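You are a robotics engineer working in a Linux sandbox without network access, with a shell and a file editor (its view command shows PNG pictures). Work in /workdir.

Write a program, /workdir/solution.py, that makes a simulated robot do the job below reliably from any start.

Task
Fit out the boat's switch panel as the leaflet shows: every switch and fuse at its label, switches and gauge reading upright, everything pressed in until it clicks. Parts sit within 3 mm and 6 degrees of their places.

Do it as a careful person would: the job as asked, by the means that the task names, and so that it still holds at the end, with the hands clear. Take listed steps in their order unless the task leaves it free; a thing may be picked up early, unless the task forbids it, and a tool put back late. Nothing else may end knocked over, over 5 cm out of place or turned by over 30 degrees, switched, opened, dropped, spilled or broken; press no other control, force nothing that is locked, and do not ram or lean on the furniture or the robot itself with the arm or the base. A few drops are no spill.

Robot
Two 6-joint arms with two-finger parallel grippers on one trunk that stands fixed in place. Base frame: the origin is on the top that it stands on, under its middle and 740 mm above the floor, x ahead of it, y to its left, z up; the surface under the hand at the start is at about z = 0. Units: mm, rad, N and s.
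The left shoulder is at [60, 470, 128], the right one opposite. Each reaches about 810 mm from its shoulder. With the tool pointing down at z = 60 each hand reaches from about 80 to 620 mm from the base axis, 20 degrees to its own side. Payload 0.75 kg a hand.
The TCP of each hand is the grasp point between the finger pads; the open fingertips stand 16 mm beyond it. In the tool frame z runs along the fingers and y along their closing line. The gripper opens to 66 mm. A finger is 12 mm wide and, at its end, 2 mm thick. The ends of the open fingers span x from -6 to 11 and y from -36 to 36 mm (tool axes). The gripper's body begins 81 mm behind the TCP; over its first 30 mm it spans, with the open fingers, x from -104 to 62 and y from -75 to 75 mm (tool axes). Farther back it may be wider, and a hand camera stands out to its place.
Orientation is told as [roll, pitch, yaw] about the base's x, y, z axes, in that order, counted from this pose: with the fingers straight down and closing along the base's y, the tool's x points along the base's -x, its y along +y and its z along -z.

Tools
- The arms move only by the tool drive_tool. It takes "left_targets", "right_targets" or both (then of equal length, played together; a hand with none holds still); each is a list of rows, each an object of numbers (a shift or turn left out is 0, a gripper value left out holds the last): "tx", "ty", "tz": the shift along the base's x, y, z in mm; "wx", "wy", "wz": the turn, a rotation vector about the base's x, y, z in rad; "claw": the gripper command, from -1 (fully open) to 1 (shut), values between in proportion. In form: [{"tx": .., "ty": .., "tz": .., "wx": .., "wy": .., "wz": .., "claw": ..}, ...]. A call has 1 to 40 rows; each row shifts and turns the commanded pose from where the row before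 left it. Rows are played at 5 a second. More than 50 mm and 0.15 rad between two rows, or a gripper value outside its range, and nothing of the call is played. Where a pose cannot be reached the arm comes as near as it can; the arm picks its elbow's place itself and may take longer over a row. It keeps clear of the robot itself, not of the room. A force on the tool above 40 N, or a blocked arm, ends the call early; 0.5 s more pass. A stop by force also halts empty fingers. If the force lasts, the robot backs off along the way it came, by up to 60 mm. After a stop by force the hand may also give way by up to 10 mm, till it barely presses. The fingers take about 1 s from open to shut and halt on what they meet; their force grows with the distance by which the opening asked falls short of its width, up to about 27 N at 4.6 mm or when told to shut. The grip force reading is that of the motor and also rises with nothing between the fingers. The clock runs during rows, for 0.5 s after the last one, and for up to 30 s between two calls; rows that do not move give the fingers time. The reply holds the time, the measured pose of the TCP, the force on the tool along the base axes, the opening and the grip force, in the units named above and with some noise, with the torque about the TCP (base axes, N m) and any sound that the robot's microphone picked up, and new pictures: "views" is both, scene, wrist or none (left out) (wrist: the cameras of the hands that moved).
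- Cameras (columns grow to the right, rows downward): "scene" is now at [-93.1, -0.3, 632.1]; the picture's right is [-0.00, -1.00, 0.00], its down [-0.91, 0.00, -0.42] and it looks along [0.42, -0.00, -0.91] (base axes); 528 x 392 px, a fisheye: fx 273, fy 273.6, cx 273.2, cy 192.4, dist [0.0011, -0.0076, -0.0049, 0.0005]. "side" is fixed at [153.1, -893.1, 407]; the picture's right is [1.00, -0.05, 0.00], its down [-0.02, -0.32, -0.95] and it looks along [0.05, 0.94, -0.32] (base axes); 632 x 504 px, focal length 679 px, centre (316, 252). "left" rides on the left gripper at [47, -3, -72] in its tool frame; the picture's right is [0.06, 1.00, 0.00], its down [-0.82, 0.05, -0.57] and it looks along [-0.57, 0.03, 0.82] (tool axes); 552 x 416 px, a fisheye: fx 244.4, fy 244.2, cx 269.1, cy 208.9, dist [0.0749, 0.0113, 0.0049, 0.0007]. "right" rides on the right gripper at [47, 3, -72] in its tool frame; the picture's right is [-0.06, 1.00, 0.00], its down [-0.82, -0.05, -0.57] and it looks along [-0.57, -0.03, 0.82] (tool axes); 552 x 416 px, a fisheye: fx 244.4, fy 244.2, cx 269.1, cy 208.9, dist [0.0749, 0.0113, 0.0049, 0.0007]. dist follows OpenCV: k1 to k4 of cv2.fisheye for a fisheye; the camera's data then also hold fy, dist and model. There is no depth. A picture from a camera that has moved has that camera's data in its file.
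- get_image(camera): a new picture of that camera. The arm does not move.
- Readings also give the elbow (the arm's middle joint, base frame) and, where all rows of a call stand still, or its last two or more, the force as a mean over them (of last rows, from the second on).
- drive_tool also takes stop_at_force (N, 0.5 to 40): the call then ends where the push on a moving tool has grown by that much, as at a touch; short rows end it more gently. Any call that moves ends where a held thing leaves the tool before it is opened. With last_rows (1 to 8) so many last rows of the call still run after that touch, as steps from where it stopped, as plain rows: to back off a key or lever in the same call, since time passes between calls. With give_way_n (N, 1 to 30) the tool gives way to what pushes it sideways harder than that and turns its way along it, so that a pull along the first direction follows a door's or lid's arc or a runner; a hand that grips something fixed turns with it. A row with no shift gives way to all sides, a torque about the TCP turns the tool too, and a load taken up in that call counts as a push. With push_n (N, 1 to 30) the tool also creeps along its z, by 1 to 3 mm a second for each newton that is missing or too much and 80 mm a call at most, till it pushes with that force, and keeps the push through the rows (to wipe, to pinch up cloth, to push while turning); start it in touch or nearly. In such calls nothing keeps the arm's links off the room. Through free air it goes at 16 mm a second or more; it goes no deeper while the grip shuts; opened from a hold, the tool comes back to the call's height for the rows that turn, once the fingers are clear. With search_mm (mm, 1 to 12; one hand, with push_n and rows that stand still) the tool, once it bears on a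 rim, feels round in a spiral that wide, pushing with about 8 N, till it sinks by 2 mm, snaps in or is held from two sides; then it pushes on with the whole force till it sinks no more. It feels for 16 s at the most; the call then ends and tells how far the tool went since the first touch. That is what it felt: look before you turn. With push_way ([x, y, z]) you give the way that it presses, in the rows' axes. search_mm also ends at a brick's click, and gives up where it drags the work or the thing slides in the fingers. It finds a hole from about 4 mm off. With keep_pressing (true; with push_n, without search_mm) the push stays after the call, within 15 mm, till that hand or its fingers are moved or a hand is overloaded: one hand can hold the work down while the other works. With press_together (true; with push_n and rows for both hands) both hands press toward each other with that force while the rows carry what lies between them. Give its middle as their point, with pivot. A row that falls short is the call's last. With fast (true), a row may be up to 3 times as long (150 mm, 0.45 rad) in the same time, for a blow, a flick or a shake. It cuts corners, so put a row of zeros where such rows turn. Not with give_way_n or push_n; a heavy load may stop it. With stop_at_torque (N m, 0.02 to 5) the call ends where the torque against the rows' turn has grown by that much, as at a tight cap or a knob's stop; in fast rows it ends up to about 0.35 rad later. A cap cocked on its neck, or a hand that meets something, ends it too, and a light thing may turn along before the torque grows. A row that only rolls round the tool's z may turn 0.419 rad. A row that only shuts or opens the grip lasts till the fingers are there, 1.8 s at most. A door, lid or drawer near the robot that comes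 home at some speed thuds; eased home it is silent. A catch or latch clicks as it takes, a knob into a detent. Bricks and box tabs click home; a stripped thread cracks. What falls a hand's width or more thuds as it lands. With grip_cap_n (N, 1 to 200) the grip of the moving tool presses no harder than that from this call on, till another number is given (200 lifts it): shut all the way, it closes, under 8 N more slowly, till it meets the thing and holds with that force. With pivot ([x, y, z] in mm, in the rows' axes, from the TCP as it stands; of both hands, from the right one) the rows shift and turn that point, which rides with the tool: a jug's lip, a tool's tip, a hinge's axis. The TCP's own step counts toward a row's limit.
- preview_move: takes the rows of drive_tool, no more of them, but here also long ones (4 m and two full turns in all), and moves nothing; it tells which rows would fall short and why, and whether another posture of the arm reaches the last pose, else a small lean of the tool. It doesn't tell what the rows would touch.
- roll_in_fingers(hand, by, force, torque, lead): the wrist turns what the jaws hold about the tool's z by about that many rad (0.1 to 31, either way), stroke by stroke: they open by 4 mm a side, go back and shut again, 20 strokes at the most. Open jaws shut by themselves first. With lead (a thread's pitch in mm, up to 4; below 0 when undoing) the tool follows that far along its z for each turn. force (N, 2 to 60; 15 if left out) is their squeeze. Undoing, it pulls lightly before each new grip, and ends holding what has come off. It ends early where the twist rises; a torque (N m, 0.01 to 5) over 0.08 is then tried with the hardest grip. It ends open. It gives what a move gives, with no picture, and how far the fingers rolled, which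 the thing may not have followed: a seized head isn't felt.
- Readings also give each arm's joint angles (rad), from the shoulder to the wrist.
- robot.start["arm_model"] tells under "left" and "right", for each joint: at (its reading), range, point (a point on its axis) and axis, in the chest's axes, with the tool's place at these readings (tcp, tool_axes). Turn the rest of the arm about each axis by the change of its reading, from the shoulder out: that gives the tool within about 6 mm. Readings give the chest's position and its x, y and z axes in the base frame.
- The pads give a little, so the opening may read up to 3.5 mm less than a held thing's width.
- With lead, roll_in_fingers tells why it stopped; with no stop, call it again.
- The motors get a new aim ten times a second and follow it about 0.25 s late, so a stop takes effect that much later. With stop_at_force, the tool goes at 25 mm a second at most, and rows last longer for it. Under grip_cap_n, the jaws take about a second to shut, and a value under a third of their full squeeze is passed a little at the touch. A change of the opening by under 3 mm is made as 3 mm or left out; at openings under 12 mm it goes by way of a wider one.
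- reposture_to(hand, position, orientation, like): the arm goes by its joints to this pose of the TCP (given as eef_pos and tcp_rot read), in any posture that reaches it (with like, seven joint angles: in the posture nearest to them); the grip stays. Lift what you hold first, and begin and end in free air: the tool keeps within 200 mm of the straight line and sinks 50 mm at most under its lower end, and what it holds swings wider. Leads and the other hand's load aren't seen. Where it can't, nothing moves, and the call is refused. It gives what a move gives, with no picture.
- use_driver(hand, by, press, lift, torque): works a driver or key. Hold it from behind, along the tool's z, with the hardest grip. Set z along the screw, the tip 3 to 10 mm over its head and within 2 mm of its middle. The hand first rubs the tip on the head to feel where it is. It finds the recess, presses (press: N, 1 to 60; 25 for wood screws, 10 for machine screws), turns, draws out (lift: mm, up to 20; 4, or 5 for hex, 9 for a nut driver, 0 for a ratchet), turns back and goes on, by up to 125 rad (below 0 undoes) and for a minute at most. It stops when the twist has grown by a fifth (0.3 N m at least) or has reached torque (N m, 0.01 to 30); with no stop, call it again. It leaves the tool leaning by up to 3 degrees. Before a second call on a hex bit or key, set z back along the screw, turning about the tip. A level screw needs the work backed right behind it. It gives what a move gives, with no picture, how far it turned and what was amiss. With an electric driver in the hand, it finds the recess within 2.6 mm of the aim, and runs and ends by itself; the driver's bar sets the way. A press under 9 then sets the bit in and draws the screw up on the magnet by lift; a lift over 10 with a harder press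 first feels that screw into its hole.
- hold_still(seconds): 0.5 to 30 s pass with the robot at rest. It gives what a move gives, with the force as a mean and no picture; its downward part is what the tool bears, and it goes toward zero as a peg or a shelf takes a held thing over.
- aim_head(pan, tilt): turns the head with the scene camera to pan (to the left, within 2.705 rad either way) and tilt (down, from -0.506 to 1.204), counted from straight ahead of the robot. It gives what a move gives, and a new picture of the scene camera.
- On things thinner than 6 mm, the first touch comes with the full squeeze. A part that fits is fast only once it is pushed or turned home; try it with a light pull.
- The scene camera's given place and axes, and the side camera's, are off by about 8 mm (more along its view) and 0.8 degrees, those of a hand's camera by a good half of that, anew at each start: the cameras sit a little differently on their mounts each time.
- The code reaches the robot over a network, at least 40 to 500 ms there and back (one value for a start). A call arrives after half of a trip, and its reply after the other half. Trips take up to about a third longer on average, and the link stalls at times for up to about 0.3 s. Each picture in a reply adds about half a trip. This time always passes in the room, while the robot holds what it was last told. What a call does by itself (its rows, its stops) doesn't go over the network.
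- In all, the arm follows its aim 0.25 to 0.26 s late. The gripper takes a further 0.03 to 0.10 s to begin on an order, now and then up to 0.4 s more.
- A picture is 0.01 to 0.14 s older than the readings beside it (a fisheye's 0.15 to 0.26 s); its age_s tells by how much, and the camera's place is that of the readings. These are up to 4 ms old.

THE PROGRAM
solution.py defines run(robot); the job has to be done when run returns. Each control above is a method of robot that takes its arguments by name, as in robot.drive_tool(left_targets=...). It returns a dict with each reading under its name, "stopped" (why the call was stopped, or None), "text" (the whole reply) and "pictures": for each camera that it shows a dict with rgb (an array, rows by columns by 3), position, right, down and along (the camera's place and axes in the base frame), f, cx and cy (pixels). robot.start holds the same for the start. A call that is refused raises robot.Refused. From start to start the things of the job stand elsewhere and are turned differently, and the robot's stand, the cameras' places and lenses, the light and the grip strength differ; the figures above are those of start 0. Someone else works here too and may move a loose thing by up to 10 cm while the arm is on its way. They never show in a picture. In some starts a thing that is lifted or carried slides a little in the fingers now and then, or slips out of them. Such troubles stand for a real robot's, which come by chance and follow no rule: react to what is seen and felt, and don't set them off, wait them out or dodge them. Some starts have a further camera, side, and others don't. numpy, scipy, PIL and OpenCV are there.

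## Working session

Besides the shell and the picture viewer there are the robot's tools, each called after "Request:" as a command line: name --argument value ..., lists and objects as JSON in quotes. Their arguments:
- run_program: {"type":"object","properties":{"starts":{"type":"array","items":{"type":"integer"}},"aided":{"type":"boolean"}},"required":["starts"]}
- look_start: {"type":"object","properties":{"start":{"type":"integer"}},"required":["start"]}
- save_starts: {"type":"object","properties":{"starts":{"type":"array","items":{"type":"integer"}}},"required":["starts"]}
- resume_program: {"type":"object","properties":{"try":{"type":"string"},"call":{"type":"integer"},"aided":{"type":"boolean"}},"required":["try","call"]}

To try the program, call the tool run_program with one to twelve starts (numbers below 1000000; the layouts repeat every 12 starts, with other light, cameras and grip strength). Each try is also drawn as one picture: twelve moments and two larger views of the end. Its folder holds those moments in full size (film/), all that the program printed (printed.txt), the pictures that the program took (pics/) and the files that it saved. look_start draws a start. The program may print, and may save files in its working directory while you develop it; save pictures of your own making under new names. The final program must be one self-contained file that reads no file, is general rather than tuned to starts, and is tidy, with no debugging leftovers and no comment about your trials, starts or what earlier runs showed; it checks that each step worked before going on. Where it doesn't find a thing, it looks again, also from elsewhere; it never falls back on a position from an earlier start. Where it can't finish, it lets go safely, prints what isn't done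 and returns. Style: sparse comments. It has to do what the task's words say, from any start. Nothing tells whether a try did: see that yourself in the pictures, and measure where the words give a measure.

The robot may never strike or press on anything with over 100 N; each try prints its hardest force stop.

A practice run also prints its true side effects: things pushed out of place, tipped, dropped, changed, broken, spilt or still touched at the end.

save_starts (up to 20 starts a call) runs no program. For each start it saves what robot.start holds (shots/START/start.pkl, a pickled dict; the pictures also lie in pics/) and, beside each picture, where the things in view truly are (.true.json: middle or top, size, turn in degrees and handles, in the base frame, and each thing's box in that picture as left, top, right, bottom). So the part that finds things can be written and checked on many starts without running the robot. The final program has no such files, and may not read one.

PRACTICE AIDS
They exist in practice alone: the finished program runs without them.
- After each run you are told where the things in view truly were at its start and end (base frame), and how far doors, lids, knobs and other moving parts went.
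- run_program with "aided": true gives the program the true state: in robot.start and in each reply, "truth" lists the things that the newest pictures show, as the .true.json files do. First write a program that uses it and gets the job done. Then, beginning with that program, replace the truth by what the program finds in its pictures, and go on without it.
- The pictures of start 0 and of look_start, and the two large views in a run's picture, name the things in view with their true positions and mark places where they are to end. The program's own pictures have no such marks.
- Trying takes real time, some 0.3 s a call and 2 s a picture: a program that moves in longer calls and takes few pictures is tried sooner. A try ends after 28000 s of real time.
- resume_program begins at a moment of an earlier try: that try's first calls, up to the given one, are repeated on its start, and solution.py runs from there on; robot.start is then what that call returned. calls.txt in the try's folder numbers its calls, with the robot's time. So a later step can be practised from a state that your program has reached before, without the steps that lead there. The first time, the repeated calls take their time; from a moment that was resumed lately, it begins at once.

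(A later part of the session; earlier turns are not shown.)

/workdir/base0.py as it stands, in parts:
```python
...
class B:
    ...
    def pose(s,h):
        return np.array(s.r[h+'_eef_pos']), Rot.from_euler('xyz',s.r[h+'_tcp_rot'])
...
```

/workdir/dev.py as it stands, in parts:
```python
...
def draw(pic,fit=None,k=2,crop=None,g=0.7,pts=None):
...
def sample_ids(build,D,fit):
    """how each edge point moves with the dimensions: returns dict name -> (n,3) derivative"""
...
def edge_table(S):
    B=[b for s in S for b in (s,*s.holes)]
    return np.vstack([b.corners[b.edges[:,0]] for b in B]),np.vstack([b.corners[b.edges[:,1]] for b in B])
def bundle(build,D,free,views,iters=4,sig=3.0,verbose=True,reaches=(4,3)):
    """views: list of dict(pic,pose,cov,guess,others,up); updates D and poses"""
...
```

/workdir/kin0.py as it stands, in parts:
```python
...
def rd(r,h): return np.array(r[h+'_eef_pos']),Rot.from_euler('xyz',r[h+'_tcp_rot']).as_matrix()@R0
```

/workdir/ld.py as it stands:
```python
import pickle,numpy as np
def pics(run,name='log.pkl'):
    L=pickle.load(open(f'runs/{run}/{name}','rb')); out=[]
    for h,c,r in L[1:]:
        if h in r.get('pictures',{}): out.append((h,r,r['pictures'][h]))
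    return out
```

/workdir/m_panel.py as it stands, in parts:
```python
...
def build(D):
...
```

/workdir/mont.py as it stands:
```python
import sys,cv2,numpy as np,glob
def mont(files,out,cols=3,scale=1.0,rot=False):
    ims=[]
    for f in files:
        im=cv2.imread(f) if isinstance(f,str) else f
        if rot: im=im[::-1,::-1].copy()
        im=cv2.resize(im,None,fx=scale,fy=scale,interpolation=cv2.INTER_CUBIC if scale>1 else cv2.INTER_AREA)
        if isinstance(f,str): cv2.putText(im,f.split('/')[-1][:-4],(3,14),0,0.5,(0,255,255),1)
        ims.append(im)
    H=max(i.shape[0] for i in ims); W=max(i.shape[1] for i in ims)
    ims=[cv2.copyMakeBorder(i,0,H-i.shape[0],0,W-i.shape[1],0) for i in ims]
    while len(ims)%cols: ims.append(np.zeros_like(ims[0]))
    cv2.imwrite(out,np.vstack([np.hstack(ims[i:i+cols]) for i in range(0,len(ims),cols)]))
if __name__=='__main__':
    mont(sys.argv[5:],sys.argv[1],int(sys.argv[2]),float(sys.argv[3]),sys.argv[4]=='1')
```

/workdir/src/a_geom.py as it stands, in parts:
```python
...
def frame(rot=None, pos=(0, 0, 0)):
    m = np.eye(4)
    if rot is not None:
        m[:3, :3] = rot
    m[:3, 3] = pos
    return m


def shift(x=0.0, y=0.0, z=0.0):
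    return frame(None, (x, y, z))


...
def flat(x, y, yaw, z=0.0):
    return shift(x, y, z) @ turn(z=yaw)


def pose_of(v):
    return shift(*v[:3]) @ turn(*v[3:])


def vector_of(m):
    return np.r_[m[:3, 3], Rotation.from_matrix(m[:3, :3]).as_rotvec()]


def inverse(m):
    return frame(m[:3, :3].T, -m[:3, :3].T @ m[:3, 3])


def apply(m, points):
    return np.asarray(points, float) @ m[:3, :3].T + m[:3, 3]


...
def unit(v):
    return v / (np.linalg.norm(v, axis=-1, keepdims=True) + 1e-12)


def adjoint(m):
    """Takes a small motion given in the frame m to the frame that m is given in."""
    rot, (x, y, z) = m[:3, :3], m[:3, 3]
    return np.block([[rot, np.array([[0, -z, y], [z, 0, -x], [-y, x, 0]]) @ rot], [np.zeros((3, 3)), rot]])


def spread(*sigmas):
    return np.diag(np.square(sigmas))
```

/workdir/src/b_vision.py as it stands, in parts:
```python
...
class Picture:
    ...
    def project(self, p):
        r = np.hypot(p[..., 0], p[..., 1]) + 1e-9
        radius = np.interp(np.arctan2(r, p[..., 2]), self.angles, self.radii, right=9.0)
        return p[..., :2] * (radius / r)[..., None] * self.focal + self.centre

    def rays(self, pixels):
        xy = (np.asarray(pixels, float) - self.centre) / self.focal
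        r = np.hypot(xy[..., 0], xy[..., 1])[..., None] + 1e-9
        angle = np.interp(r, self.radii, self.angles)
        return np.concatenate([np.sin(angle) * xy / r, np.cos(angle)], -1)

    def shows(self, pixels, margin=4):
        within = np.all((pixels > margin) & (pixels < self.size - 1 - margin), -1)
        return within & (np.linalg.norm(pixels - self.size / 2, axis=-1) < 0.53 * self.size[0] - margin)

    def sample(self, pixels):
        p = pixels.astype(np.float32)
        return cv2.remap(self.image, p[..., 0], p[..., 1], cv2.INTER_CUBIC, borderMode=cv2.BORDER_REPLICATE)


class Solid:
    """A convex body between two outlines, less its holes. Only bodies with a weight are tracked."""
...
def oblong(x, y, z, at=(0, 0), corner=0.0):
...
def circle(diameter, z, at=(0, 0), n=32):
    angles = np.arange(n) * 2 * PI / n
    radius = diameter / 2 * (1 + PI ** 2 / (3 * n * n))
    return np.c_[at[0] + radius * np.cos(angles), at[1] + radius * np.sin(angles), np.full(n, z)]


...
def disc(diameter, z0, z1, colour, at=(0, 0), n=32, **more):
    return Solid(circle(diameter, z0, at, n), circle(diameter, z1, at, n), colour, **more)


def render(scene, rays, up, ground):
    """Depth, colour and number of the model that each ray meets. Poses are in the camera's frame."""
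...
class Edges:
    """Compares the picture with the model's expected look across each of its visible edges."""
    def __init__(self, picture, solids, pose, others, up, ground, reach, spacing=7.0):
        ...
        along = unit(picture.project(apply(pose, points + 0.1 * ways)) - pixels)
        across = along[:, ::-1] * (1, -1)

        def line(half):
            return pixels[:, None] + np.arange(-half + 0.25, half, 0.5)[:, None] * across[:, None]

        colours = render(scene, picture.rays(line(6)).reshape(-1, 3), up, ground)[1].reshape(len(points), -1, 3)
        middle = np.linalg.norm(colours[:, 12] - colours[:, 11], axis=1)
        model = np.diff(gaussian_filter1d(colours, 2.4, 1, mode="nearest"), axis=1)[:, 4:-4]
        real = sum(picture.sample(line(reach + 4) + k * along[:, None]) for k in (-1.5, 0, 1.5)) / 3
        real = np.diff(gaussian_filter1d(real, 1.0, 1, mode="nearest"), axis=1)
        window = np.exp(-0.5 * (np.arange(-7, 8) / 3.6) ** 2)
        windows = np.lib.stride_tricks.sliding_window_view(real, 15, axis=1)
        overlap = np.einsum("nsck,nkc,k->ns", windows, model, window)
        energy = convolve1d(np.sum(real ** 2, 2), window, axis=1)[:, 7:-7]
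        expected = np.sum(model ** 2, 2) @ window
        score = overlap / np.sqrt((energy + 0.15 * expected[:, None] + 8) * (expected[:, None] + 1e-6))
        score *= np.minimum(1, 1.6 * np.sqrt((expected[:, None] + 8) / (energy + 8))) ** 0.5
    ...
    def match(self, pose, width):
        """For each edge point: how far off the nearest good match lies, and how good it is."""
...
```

View /workdir/v/a.png

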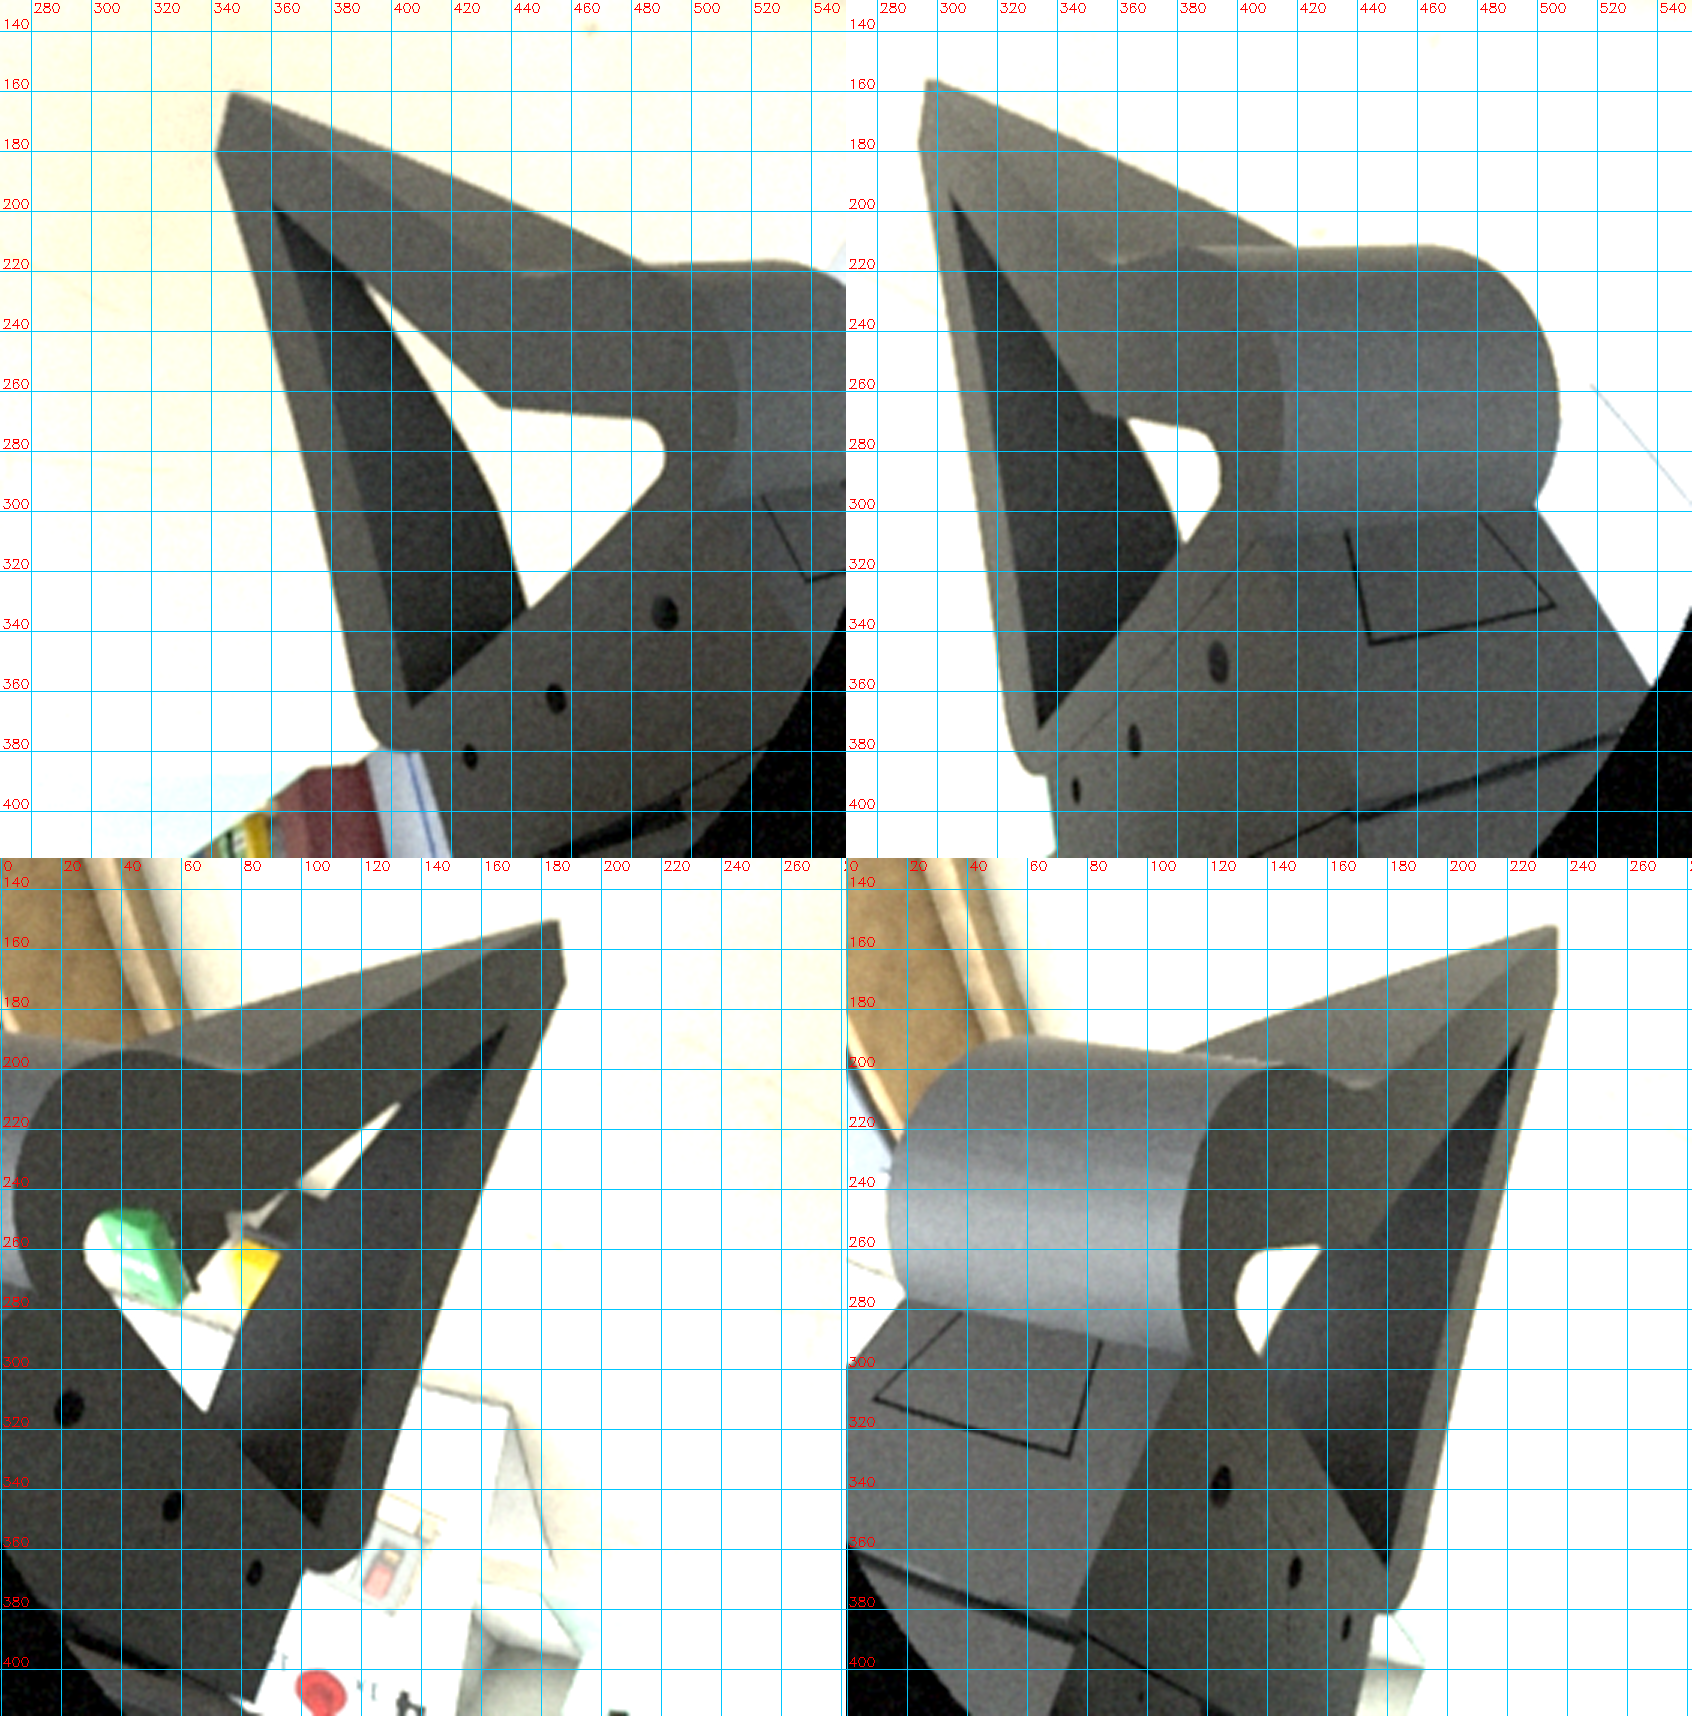

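```bash
cd /workdir; export OMP_NUM_THREADS=1; cat > m_fing.py <<'EOF'
from dev import *
from kin0 import rd
P=pics('006_start0'); pic=Picture(P[17][2])
for i in (17,47,0,24):
    h=P[i][0]; a,b=rd(P[i][1],h); print(h,vector_of(inverse(frame(b,a))@Picture(P[i][2]).pose).round(4).tolist())
a,b=rd(P[17][1],'left'); M=inverse(frame(b,a))@pic.pose
O={'tipn':[(347,160),(297.5,156.5),(185.5,150.5),(236,152.5)],'tipf':[(342,181),(294.5,178),(188,171.5),(236.5,174)],'farc':[(396,378),(329,387),(112,367),(181,381)],
'A':[(491,334),(393.5,350.5),(22.5,313),(124.5,339)],'B':[(454.5,362),(365.5,376.5),(57,346),(149,367.5)],'C':[(426.5,381.5),(346.5,393),(84,367.5),(166.5,386)],
'apex':[(360,196),(304.5,195),(168,185),(225.5,188)],'wfar':[(407,366),(334,373),(106,354),(180,366)],'notch':[(443,221),(360,218),(80,201),(172,206)],'wc':[(436,265),(352,267),None,None],
'cyl_in':[(515.5,260),(416,265),(4,240),(111,257)],'cyl_top':[(484,218),(387,212),(45,194),(146,199)],'cyl_out':[None,(507,268),None,(13,243)],'cyl_out_top':[None,(470,212),None,(55,189)],'neck':[None,(499,299),None,(20,276)],'neck_in':[(511,296),(412,308),(18,276),(114,296)],'sq1':[(524,296),(436,306),None,(85,291)],'sq2':[(539,323),(444,344),None,(74,329)],'sq3':[None,(506,332),None,(9,310)]}
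W=[(1,65.7),(1,23.9),(-1,65.7),(-1,23.9)]
N=list(O)
def res(x):
    C=inverse(M@pose_of(x[:6])); X=x[6:].reshape(-1,3); r=[]
    for n,p in zip(N,X):
        for o,(s,w) in zip(O[n],W):
            if o: r+=list((pic.project(apply(C,[p[0],s*(p[1]+w/2),p[2]]))-o)*(1 if n in('tipn','tipf','A','B','C','apex','wfar') else 0.3))
    r+=list(x[:3]/4)+list(x[3:6]/0.008)+[(X[0,2]-16)*5,(X[0,0]+X[1,0])*5]
    return r
s=least_squares(res,np.r_[np.zeros(6),np.tile([10,10,-30.],len(N))]); print(s.x[:6],s.cost)
for n,p in zip(N,s.x[6:].reshape(-1,3)): print(n,p)
pickle.dump(M@pose_of(s.x[:6]),open('mount0.pkl','wb'))
C=M@pose_of(s.x[:6])
# silhouette lines: inner far edge and outer near edge, as planes through the eye
for name,obs in (('innerfar',[((342,181),(388,357)),((294.5,178),(322,360)),((188,171.5),(126,343)),((236.5,174),(190,358))]),('outer',[((350,160.5),(484,217)),((301,157),(420,212)),((183,150.5),(47,187)),((233,152.5),(112,194))])):
    A=[];B=[]
    for (a,b),(sg,w) in zip(obs,W):
        n=C[:3,:3]@unit(np.cross(pic.rays(a),pic.rays(b))); A.append(n*[1,sg,1]); B.append(n@C[:3,3]-n[1]*sg*w/2)
    A=np.array(A);B=np.array(B)
    for z in (16,0,-20,-40,-60): print(name,z,np.linalg.lstsq(A[:,:2],B-A[:,2]*z,rcond=None)[:2])
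EOF
python3 m_fing.py
```

```text
left [47.028, -3.555, -70.9624, -0.4891, -0.4606, 1.4581]
right [47.1367, 2.5553, -71.8589, -0.4695, -0.4967, 1.5733]
left [47.1041, -3.4998, -71.5001, -0.4885, -0.4617, 1.4589]
right [47.3624, 2.9251, -72.3181, -0.4666, -0.4979, 1.5727]
[ 2.39  6.22 -0.45 -0.   -0.   -0.  ] 14.031797543941103
tipn [ 5.    0.28 16.01]
tipf [-4.99  0.31 16.5 ]
farc [-29.13   8.26 -56.23]
A [  8.65   7.79 -61.68]
B [ -3.28   7.73 -61.67]
C [-14.83   7.55 -61.72]
apex [-1.26  1.91 -1.99]
wfar [-20.76   7.25 -55.12]
notch [ 16.05   6.05 -38.52]
wc [  6.93   5.91 -43.06]
cyl_in [ 21.1    7.41 -56.17]
cyl_top [ 22.89   6.24 -46.39]
cyl_out [ 17.84  30.9  -54.21]
cyl_out_top [  8.01  54.07 -21.62]
neck [ 19.32  21.04 -61.04]
neck_in [ 14.57   8.9  -58.13]
sq1 [ 15.67  12.59 -58.91]
sq2 [ 15.88  10.85 -64.66]
sq3 [ 15.76  23.09 -64.66]
innerfar 16 (array([-4.72,  0.2 ]), array([0.02]))
innerfar 0 (array([-10.68,   1.88]), array([0.01]))
innerfar -20 (array([-18.12,   3.99]), array([0.01]))
innerfar -40 (array([-25.56,   6.1 ]), array([0.04]))
innerfar -60 (array([-33.  ,   8.21]), array([0.08]))
outer 16 (array([5.39, 0.11]), array([0.01]))
outer 0 (array([8.96, 6.04]), array([0.03]))
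outer -20 (array([13.43, 13.45]), array([0.16]))
outer -40 (array([17.9 , 20.85]), array([0.38]))
outer -60 (array([22.37, 28.26]), array([0.72]))
```

```bash
cd /workdir; export OMP_NUM_THREADS=1; cat > m_fing2.py <<'EOF'
from dev import *
FD=dict(xn=5.2,xf=-4.9,y0=0.2,t0=0.1,xn1=21.3,xf1=-31.5,y1=7.8,t1=26.8)
def fbuild(D,w=66):
    g=type('G',(),D); S=[]
    for s in (1,-1):
        def m(p): p=np.array(p,float); p[:,1]=s*(p[:,1]+w/2); return p
        S.append(Solid(m([[g.xn,g.y0,16],[g.xf,g.y0,16],[g.xf,g.y0+g.t0,16],[g.xn,g.y0+g.t0,16]]),m([[g.xn1,g.y1,-56],[g.xf1,g.y1,-56],[g.xf1,g.t1,-56],[g.xn1,g.t1,-56]]),(35,35,35)))
        c=circle(20,0,(13.5,-52),12)[:,[0,2,1]]
        S.append(Solid(m(c+[0,6.5,0]),m(c+[0,31,0]),(35,35,35),weight=0))
        S.append(Solid(m(oblong(44,22,-56,(-5,18))),m(oblong(44,22,-95,(-5,18))),(35,35,35),weight=0))
    return S
NOM={'left':pose_of([47.1,-3.5,-71.5,-0.4885,-0.4617,1.4589]),'right':pose_of([47.3,2.9,-72.3,-0.4666,-0.4979,1.5727])}
def fitmount(pic,h,w,start=None):
    g=inverse(NOM[h]); A=adjoint(NOM[h]); cov=A@spread(4,4,4,.008,.008,.008)@A.T; best=None
    for d in ([(0,0,0),(6,0,0),(-6,0,0),(0,6,0),(0,-6,0)] if start is None else [None]):
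        f=Fit(pic,fbuild(FD,w),g,cov,up=-g[:3,2],reaches=(20,10,5,3),start=start if d is None else shift(*d)@g)
        if best is None or f.support>best.support: best=f
    return best,cov
if __name__=='__main__':
    P=pics('006_start0'); V=[]
    for i in [10,14,17,18,19,20,21,22,43,45,47,48]:
        h=P[i][0]; pic=Picture(P[i][2]); w=P[i][1][h+'_grip_width']; f,cov=fitmount(pic,h,w)
        print(i,h,w,round(f.quality,2),vector_of(inverse(NOM[h])@inverse(f.pose))*[1,1,1,57,57,57],np.sqrt(np.diag(f.covariance))*[1,1,1,57,57,57]); V.append((pic,f))
    for s in range(12):
        d=pickle.load(open(f'shots/{s}/start.pkl','rb'))
        for h in HANDS:
            pic=Picture(d['pictures'][h]); f,cov=fitmount(pic,h,d[h+'_grip_width']); print(s,h,round(f.quality,2),vector_of(inverse(NOM[h])@inverse(f.pose))*[1,1,1,57,57,57],end=' | ')
        print()
    mont([draw(*V[k],1.5) for k in (2,5,10)],'v/a.png',3)
EOF
time python3 m_fing2.py
```

```text
10 left 61.9 0.91 [ 1.89  6.16 -1.56 -0.38  0.14 -0.31] [0.07 0.06 0.16 0.12 0.11 0.1 ]
14 left 61.9 0.9 [ 1.86  6.22 -1.58 -0.36  0.16 -0.32] [0.07 0.06 0.16 0.12 0.12 0.1 ]
17 left 65.7 0.93 [ 1.86  5.99 -1.05 -0.4   0.15 -0.32] [0.06 0.06 0.15 0.12 0.11 0.1 ]
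18 left 49.8 0.95 [ 1.85  6.35 -1.84 -0.37  0.17 -0.34] [0.07 0.06 0.19 0.12 0.1  0.11]
19 left 32.7 0.99 [ 1.7   6.95 -2.92 -0.25  0.28 -0.39] [0.09 0.06 0.24 0.12 0.1  0.15]
20 left 23.9 0.99 [ 1.64  7.85 -5.52 -0.13  0.32 -0.44] [0.14 0.07 0.37 0.13 0.11 0.21]
21 left 16.7 0.99 [ 1.63  8.35 -6.65 -0.04  0.34 -0.47] [0.22 0.08 0.6  0.16 0.12 0.29]
22 left 7.6 0.84 [ 2.75  9.04 -8.08  0.19 -0.22 -0.34] [0.74 0.09 1.98 0.19 0.13 0.39]
43 right 66.1 0.95 [ 5.94  1.63 -0.63 -0.04 -0.11  0.26] [0.07 0.06 0.16 0.13 0.1  0.11]
45 right 66.1 0.95 [ 5.93  1.62 -0.6  -0.05 -0.11  0.26] [0.07 0.06 0.16 0.13 0.1  0.11]
47 right 66.1 0.95 [ 5.93  1.64 -0.61 -0.03 -0.1   0.26] [0.07 0.06 0.15 0.13 0.1  0.11]
48 right 33.1 0.94 [ 6.84  2.73 -2.65  0.16 -0.6   0.65] [0.11 0.08 0.29 0.14 0.14 0.23]
0 left 0.95 [ 1.83  5.98 -1.28 -0.43  0.18 -0.3 ] | 0 right 0.94 [ 5.83  1.59 -0.59 -0.04 -0.06  0.23] | 
1 left 0.93 [-0.37  5.38 -4.21 -0.07  0.16  0.15] | 1 right 0.85 [ 4.71 -1.5  -0.51 -0.25 -0.38  0.36] | 
2 left 0.91 [ 0.1   2.37  1.87 -0.24  0.44 -0.43] | 2 right 0.95 [ 4.37  3.77  6.89 -0.32 -0.17  0.11] | 
3 left 0.86 [-6.74  3.41 -9.09  0.27  0.68 -0.28] | 3 right 0.86 [ 2.29 -0.2  -4.44 -0.52 -0.3   0.1 ] | 
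4 left 0.89 [ 0.81  7.6   5.05 -0.38 -0.11  0.47] | 4 right 0.9 [ 2.33  1.16 11.61 -0.22 -0.27 -0.13] | 
5 left 0.89 [-0.01  4.98 -1.12  0.08  0.31 -0.36] | 5 right 0.59 [ 2.88  9.04  2.96 -0.41 -0.74  0.95] | 
6 left 0.94 [ 3.62  4.35  6.49 -0.77  0.46  0.05] | 6 right 0.94 [-1.42  1.67 11.25 -0.5   0.14  0.07] | 
7 left 0.88 [  8.06   3.69 -10.81  -0.06  -0.05  -0.22] | 7 right 0.84 [-3.4   2.95  7.67  0.17  0.34  0.3 ] | 
8 left 0.84 [ 2.28  2.91 -1.37 -0.25  0.26  0.17] | 8 right 0.86 [ 4.64  2.4   5.29 -0.88 -0.28  0.67] | 
9 left 0.92 [ 2.66  1.69  9.03 -0.65  0.07  0.04] | 9 right 0.95 [ 0.75 -0.3  -0.26  0.17 -0.24 -0.12] | 
10 left 0.88 [  1.68  -2.16 -10.87   0.34   0.57   0.6 ] | 10 right 0.88 [ 1.3   4.34  4.14 -0.9  -0.32  0.45] | 
11 left 0.94 [ 2.59  5.4  -6.03 -0.23  0.2   0.38] | 11 right 0.95 [-2.66 -2.89 -3.14  0.21 -0.3   0.07] | 
real	0m4.948s
user	0m4.732s
sys	0m0.145s
```

View /workdir/v/a.png

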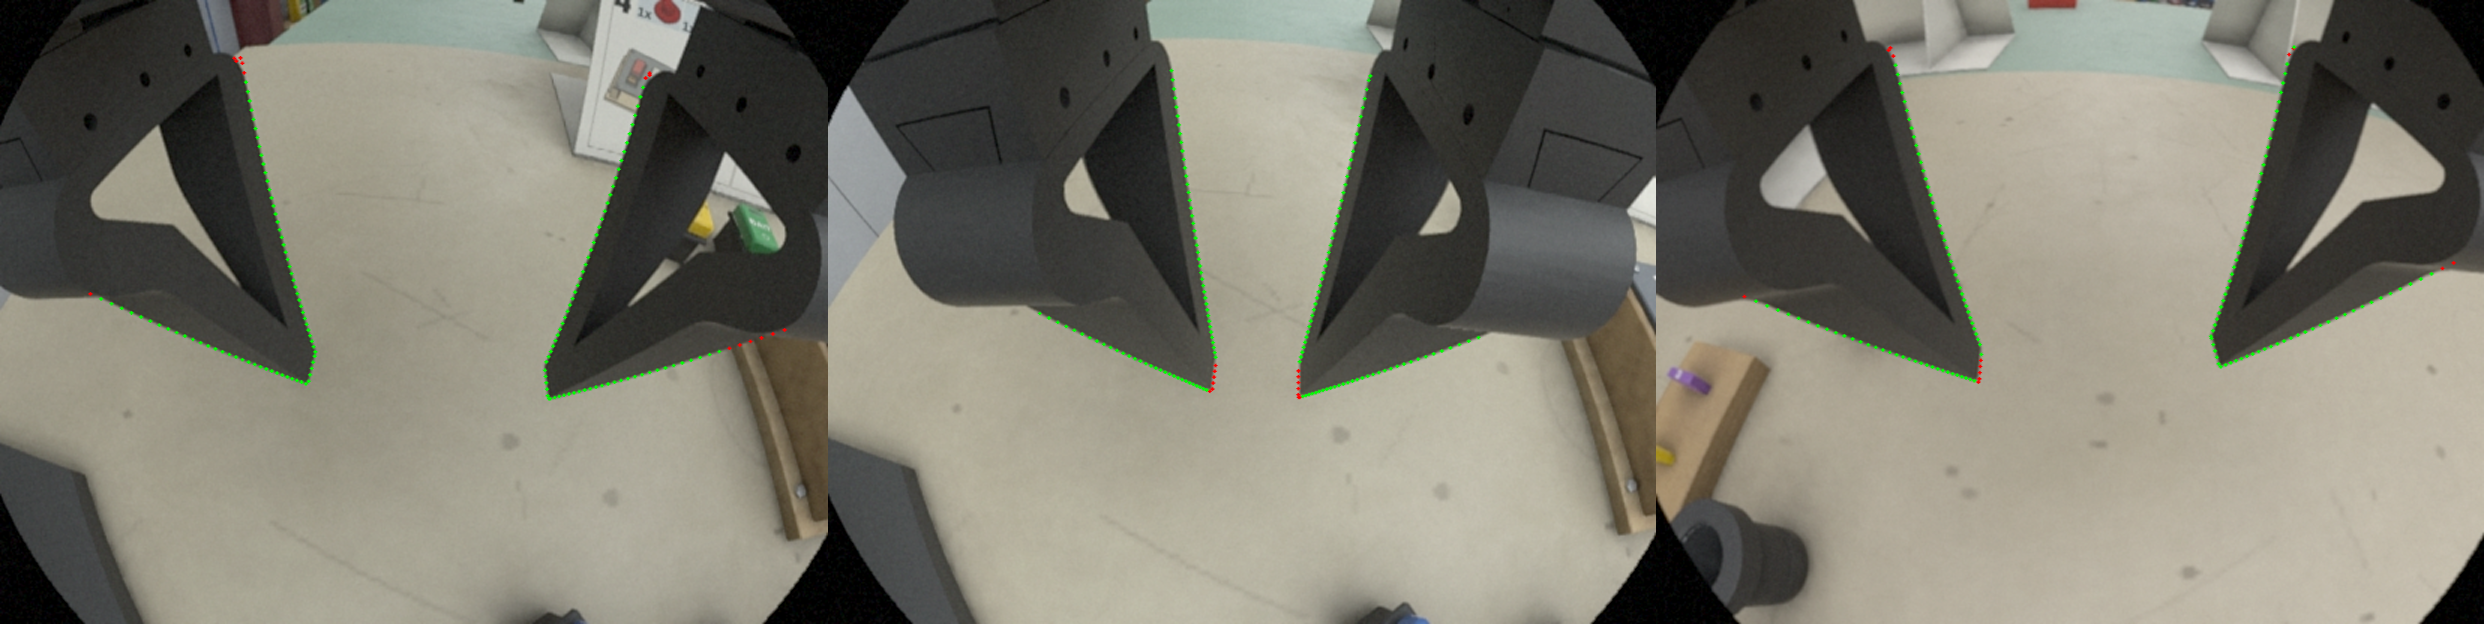

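```bash
cd /workdir; export OMP_NUM_THREADS=1; cat > t1.py <<'EOF'
from m_fing2 import *
from scipy.special import erf
for s in range(12):
    d=pickle.load(open(f'shots/{s}/start.pkl','rb')); out=[]
    for h in HANDS:
        pic=Picture(d['pictures'][h]); f,cov=fitmount(pic,h,66.1); E=f.edges
        ok=f.weight>0.6; t=np.arange(-6,6.01,0.25)
        px=pic.project(apply(f.pose,E.points))[ok]+f.error[ok,None]*E.across[ok]
        pr=pic.sample(px[:,None]+t[:,None]*E.across[ok][:,None])[...,1]
        pr=np.where((pr[:,:1]>pr[:,-1:]),pr[:,::-1],pr); pr=pr[(pr[:,-1]>100)&(pr[:,-8:].std(1)<5)].mean(0)
        def m(x): return (x[0]**x[4]+(x[1]**x[4]-x[0]**x[4])*0.5*(1+erf((t-x[2])/x[3]/1.414)))**(1/x[4])
        r=least_squares(lambda x:m(x)-pr,[30,160,0,1,1.5]); out.append(np.r_[r.x,np.sqrt(2*r.cost/len(t))])
    print(s,*out)
EOF
python3 t1.py
```

```text
0 [ 37.47 155.41   0.38   0.67   2.49   0.94] [ 32.44 141.04   0.59   0.78   2.99   0.63]
1 [ 36.72 143.05   0.76   0.2   19.84   2.57] [ 35.18 159.18   0.58   0.64   3.44   1.01]
2 [ 44.69 172.32   0.33   0.61   2.47   1.33] [ 39.56 160.02   0.42   0.84   2.33   0.64]
3 [ 38.92 166.16   0.24   0.53   2.12   1.84] [ 35.29 162.51   0.33   0.62   2.41   1.41]
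4 [ 35.19 145.96   0.71   0.19  20.63   2.5 ] [ 34.34 150.33   0.15   0.45   1.85   2.4 ]
5 [ 33.98 141.68   0.52   0.69   3.08   0.76] [ 44.08 176.93  -0.03   0.55   0.89   1.89]
6 [ 36.52 146.26   0.56   0.75   3.07   0.73] [ 36.14 145.74   0.6    0.79   3.1    0.59]
7 [ 30.61 141.75   0.09   0.53   1.37   1.31] [ 31.77 138.88   0.41   0.6    2.76   1.12]
8 [ 30.51 134.36   0.53   0.64   3.22   0.88] [ 32.99 149.62   0.74   0.78   3.49   0.4 ]
9 [ 36.8  131.34   0.41   0.77   2.51   0.59] [ 35.34 139.74   0.09   0.53   1.45   1.71]
10 [ 32.65 141.7    0.22   0.45   2.42   2.14] [ 45.48 187.64   0.72   0.19  21.05   3.46]
11 [ 42.84 165.33   0.2    0.59   1.94   1.52] [ 32.41 145.08   0.14   0.57   1.66   1.55]
```

```bash
cd /workdir; export OMP_NUM_THREADS=1; python3 - <<'EOF'
s=open('src/b_vision.py').read()
s=s.replace('''        model = np.diff(gaussian_filter1d(colours, 2.4, 1, mode="nearest"), axis=1)[:, 4:-4]
''','''        blurred = gaussian_filter1d(colours ** 2.2, 1.35, 1, mode="nearest") ** (1 / 2.2)  # lenses blur light
        model = np.diff(gaussian_filter1d(blurred, 1.2, 1, mode="nearest"), axis=1)[:, 4:-4]
''')
open('src/b_vision.py','w').write(s)
EOF
cat >> dev.py <<'EOF'
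def colours(views,S):
    """median real colour for each rendered colour"""
    from collections import defaultdict
    A=defaultdict(list)
    for v in views:
        pic=v['pic']; px=np.stack(np.meshgrid(np.arange(pic.size[0]),np.arange(pic.size[1])),-1)
        d,c,o=render([(S,v['pose']),*v.get('others',())],pic.rays(px).reshape(-1,3),v['pose'][:3,2] if v.get('up') is None else v['up'],(0,0,0))
        key=(np.round(c/3).astype(int)@[1,256,65536]*(o==0)).reshape(px.shape[:2]).astype(np.float32)
        ok=(cv2.erode(key,np.ones((3,3)))==cv2.dilate(key,np.ones((3,3))))&(key>0)&pic.shows(px,10)
        for k in np.unique(key[ok]): A[int(k)].append(pic.rgb[ok&(key==k)])
    for k,x in sorted(A.items(),key=lambda a:-sum(map(len,a[1])))[:24]:
        x=np.vstack(x); print([k%256*3,k//256%256*3,k//65536*3],len(x),np.median(x,0),end=' | ')
    print()
EOF
cat > m_fing3.py <<'EOF'
from m_fing2 import *
P=pics('006_start0')
N=['xn','xf','y0','xn1','xf1','y1','t1']
# shared mount over openings
G={'left':[17,18,19,20,21,22],'right':[47,48]}; pose={h:fitmount(Picture(P[G[h][0]][2]),h,P[G[h][0]][1][h+'_grip_width'])[0].pose for h in G}
for it in range(3):
    EE=[(h,i,Edges(Picture(P[i][2]),fbuild(FD,P[i][1][h+'_grip_width']),pose[h],(),-pose[h][:3,2],(165,160,140),3,4)) for h in G for i in G[h]]
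    info=[]
    for h,i,E in EE:
        f=type('F',(),dict(edges=E)); w=P[i][1][h+'_grip_width']; e,t=sample_ids(lambda D:fbuild(D,w),FD,f); err,good=E.match(pose[h],1.0); info.append((h,w,E,e,t,err,good))
    def res(x):
        D={**FD,**dict(zip(N,x[12:]))}; r=[]
        for h,w,E,e,t,err,good in info:
            A,B=edge_table(fbuild(D,w)); p=pose[h]@pose_of(x[:6] if h=='left' else x[6:12])
            r.append((np.sum((E.picture.project(apply(p,A[e]*(1-t[:,None])+B[e]*t[:,None]))-E.pixels)*E.across,1)-err)*good)
        r.append([(x[12]+x[13]-5)*10])
        for k,h in enumerate(G): r.append(vector_of(inverse(NOM[h])@inverse(pose[h]@pose_of(x[6*k:6*k+6])))/[3,3,6,.006,.006,.006])
        return np.concatenate(r)
    s=least_squares(res,np.r_[np.zeros(12),[FD[n] for n in N]],loss='soft_l1',f_scale=0.3,x_scale='jac')
    FD.update(zip(N,s.x[12:]))
    for k,h in enumerate(G): pose[h]=pose[h]@pose_of(s.x[6*k:6*k+6])
    print(s.cost,np.sqrt(np.mean(s.fun**2)),{k:round(float(v),2) for k,v in FD.items()})
for i in G['left']: 
    f,_=fitmount(Picture(P[i][2]),'left',P[i][1]['left_grip_width']); print(vector_of(inverse(NOM['left'])@inverse(f.pose))*[1,1,1,57,57,57])
X={h:[] for h in HANDS}
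for fn in glob.glob('shots/*/start.pkl'):
    d=pickle.load(open(fn,'rb'))
    for h in HANDS:
        f,cov=fitmount(Picture(d['pictures'][h]),h,d[h+'_grip_width']); X[h].append(np.r_[vector_of(inverse(NOM[h])@inverse(f.pose))*[1,1,1,57,57,57],f.quality])
for h in HANDS: print(np.mean(X[h],0),np.std(X[h],0),np.sort(np.array(X[h])[:,6])[:4])
EOF
python3 m_fing3.py
cat > t2.py <<'EOF'
from m_panel import *
D0,poses=pickle.load(open('panel0.pkl','rb')); D.update(D0); P=pics('006_start0')
V=[dict(pic=Picture(P[i][2]),pose=p,cov=spread(10,10,10,.05,.05,.05)) for i,p in poses]
colours(V[::2],build(D))
EOF
python3 t2.py
```

```text
34.82965204881531 0.2692091700217017 {'xn': 7.8, 'xf': -2.8, 'y0': -0.14, 't0': 0.1, 'xn1': 21.83, 'xf1': -28.1, 'y1': 7.14, 't1': 33.94}
35.16208774743253 0.2692184906517153 {'xn': 7.82, 'xf': -2.82, 'y0': -0.18, 't0': 0.1, 'xn1': 20.55, 'xf1': -29.19, 'y1': 7.24, 't1': 35.6}
37.1277183290047 0.2885244934431252 {'xn': 7.82, 'xf': -2.82, 'y0': -0.18, 't0': 0.1, 'xn1': 20.59, 'xf1': -29.12, 'y1': 7.24, 't1': 35.64}
[ 2.07  4.59 -1.38  0.01  0.12 -0.28]
[ 2.07  4.6  -1.54 -0.02  0.12 -0.29]
[ 2.02  4.44 -1.21 -0.09  0.16 -0.3 ]
[ 2.01  4.61 -2.13 -0.13  0.18 -0.32]
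[ 1.97  4.2  -0.73 -0.19  0.2  -0.33]
[ 2.1   4.39 -1.69 -0.23  0.12 -0.31]
[ 0.38  1.66 -0.32  0.03  0.31  0.09  0.87] [3.55 2.52 5.63 0.26 0.19 0.32 0.04] [0.79 0.8  0.81 0.81]
[ 0.56  0.47  1.58 -0.03 -0.03  0.14  0.87] [2.94 2.73 5.39 0.26 0.23 0.27 0.05] [0.76 0.79 0.81 0.81]
[87, 96, 108] 337902 [73. 77. 81.] | [126, 99, 69] 95655 [81. 69. 51.] | [63, 63, 66] 36984 [44. 44. 45.] | [60, 60, 63] 16655 [42. 43. 43.] | [21, 21, 21] 14202 [19. 20. 21.] | [105, 84, 57] 7867 [46. 36. 27.] | [216, 204, 216] 6812 [144. 122. 159.] | [75, 135, 216] 4885 [ 59. 112. 178.] | [24, 24, 27] 4344 [28. 27. 26.] | [141, 90, 174] 4211 [ 98.  64. 133.] | [189, 66, 66] 4105 [158.  51.  49.] | [69, 54, 30] 3953 [136. 104.  33.] | [204, 180, 60] 3909 [171. 148.  33.] | [216, 135, 45] 3305 [166. 111.  37.] | [51, 51, 54] 1972 [29. 30. 30.] | [69, 75, 84] 1522 [39. 32. 22.] | [78, 63, 42] 1258 [124. 106.  77.] | [18, 18, 18] 1172 [17. 18. 18.] | [6, 6, 6] 1026 [4. 5. 5.] | [54, 60, 66] 957 [59. 62. 65.] | [171, 135, 90] 808 [132. 108.  78.] | [171, 174, 180] 260 [144.  147.5 151. ] | [9, 9, 9] 230 [12. 13. 14.] | [42, 48, 54] 195 [38. 39. 37.] | 
```

```bash
cd /workdir; export OMP_NUM_THREADS=1; cat > m_panel2.py <<'EOF'
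from dev import *
import m_fing2 as mf
mf.FD.update({'xn': 7.8, 'xf': -2.8, 'y0': -0.18, 't0': 0.1, 'xn1': 20.6, 'xf1': -29.1, 'y1': 7.24, 't1': 35.6})
SL=(73,77,82); LAB=[(166,111,37),(98,64,133),(158,51,49),(171,148,33),(59,112,178)]
D,poses=pickle.load(open('panel0.pkl','rb')); D.update(bW=320,bL=122,bz=6,wt=14)
def build(D):
    g=type('G',(),D); z=0; S=[]; holes=[]
    for i in range(5):
        x=g.x0+g.pitch*i
        h=box(g.hw,g.hl,-g.th,g.fh,(40,40,40),(x,g.sy)); holes.append(box(g.hw,g.hl,-g.th-1,1,(40,40,40),(x,g.sy),weight=0))
        S.append(box(g.fw,g.fl,0,g.fh,(44,44,45),(x,g.sy),side=(35,35,35),holes=[h]))
        S.append(box(g.bw,g.bl,0,g.bh,(43,43,43),(x,g.fy),side=(32,32,32),holes=[box(g.pw,g.pl,g.bh-g.pd,g.bh,(32,32,32),(x,g.fy),side=(28,28,28)),box(g.sw,g.sl,1,g.bh-g.pd,(8,8,8),(x,g.fy))]))
        S.append(box(g.lw,g.ll,-0.02,0.02,LAB[i],(x+g.lx,g.ly),corner=2))
    for y in (g.gy,g.oy): holes.append(disc(g.rd,-g.th,0,(62,64,66),(g.rx,y)))
    S.append(box(g.W,g.H,-g.th,0,SL,side=(85,88,92),holes=holes))
    for a in(-1,1):
        S.append(box(g.wt,g.wl,-g.top+g.bz,-g.th,(140,112,78),(a*(g.ww/2-g.wt/2),0),side=(110,85,55),weight=0.3))
    S.append(box(g.ww-2,g.bL-16,-g.top,-g.top+g.bz+0.1,(72,60,43),weight=0))
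    S.append(box(g.bW,g.bL,-g.top,-g.top+g.bz,(124,106,77),side=(130,108,75),weight=0.3))
    return S
if __name__=='__main__':
    P=pics('006_start0'); mt={h:mf.fitmount(Picture(P[i][2]),h,P[i][1][h+'_grip_width'])[0].pose for h,i in(('left',17),('right',47))}
    pickle.dump(mt,open('mount0.pkl','wb'))
    V=[dict(pic=Picture(P[i][2]),pose=p,cov=spread(10,10,10,.05,.05,.05),i=i,others=[(mf.fbuild(mf.FD,P[i][1][P[i][0]+'_grip_width']),mt[P[i][0]])]) for i,p in poses]
    for i,G in((12,flat(206,-46,np.radians(-89),48)),(13,flat(206,-46,np.radians(-89),48)),(37,flat(235,-43,np.radians(-96),48)),(36,flat(222,-52,np.radians(-96),48))):
        pic=Picture(P[i][2]); o=[(mf.fbuild(mf.FD,P[i][1][P[i][0]+'_grip_width']),mt[P[i][0]])]
        f=max((Fit(pic,build(D),inverse(pic.pose)@G@shift(dx,dy),spread(10,10,3,.03,.03,.03),o,reaches=(14,8,4)) for dx in(-5,0,5) for dy in (-5,0,5)),key=lambda f:f.support); print(i,f.quality)
        V.append(dict(pic=pic,pose=f.pose,cov=spread(10,10,10,.05,.05,.05),i=i,others=o))
    bundle(build,D,[n for n in D if n not in('pitch','scx','scy','scd','sch')],V,5,reaches=(6,3))
    pickle.dump((D,[(v['i'],v['pose']) for v in V]),open('panel1.pkl','wb'))
    print([round(v['fit'].quality,2) for v in V])
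    mont([draw(V[k]['pic'],V[k]['fit'],1.5) for k in (4,21,23)],'v/a.png',3)
EOF
time python3 m_panel2.py
```

```text
12 0.7701604179925456
13 0.8078596880349309
37 0.7167930721183674
36 0.28140235431745103
0 q 0.77 rms 0.323 step 0.79
1 q 0.776 rms 0.303 step 0.84
2 q 0.78 rms 0.298 step 0.66
3 q 0.78 rms 0.298 step 0.66
4 q 0.781 rms 0.297 step 0.49
W=291.76(0.13) H=119.43(0.05) top=51.03(0.76) th=3.18(0.05) x0=-113.19(0.06) sy=10.10(0.03) fw=29.18(0.03) fl=49.18(0.04) fh=1.43(0.04) hw=22.02(0.05) hl=38.25(0.07) fy=-31.92(0.03) bw=27.09(0.04) bl=13.11(0.03) bh=10.21(0.04) pw=20.50(0.10) pl=6.74(0.05) pd=3.23(0.07) sw=16.36(0.14) sl=2.65(0.05) ly=-49.45(0.03) lw=30.06(0.04) ll=13.17(0.02) lx=0.05(0.02) rx=106.91(0.07) gy=28.67(0.07) oy=-29.08(0.06) rd=29.39(0.06) ww=296.58(0.19) wl=119.32(0.33) bW=317.06(0.45) bL=120.70(1.35) bz=8.64(0.74) wt=15.06(0.56)
[np.float64(0.78), np.float64(0.86), np.float64(0.82), np.float64(0.84), np.float64(0.79), np.float64(0.86), np.float64(0.77), np.float64(0.79), np.float64(0.84), np.float64(0.83), np.float64(0.83), np.float64(0.83), np.float64(0.78), np.float64(0.84), np.float64(0.67), np.float64(0.8), np.float64(0.79), np.float64(0.73), np.float64(0.81), np.float64(0.83), np.float64(0.86), np.float64(0.79), np.float64(0.81), np.float64(0.72), np.float64(0.28)]
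real	0m37.520s
user	0m35.776s
sys	0m1.346s
```

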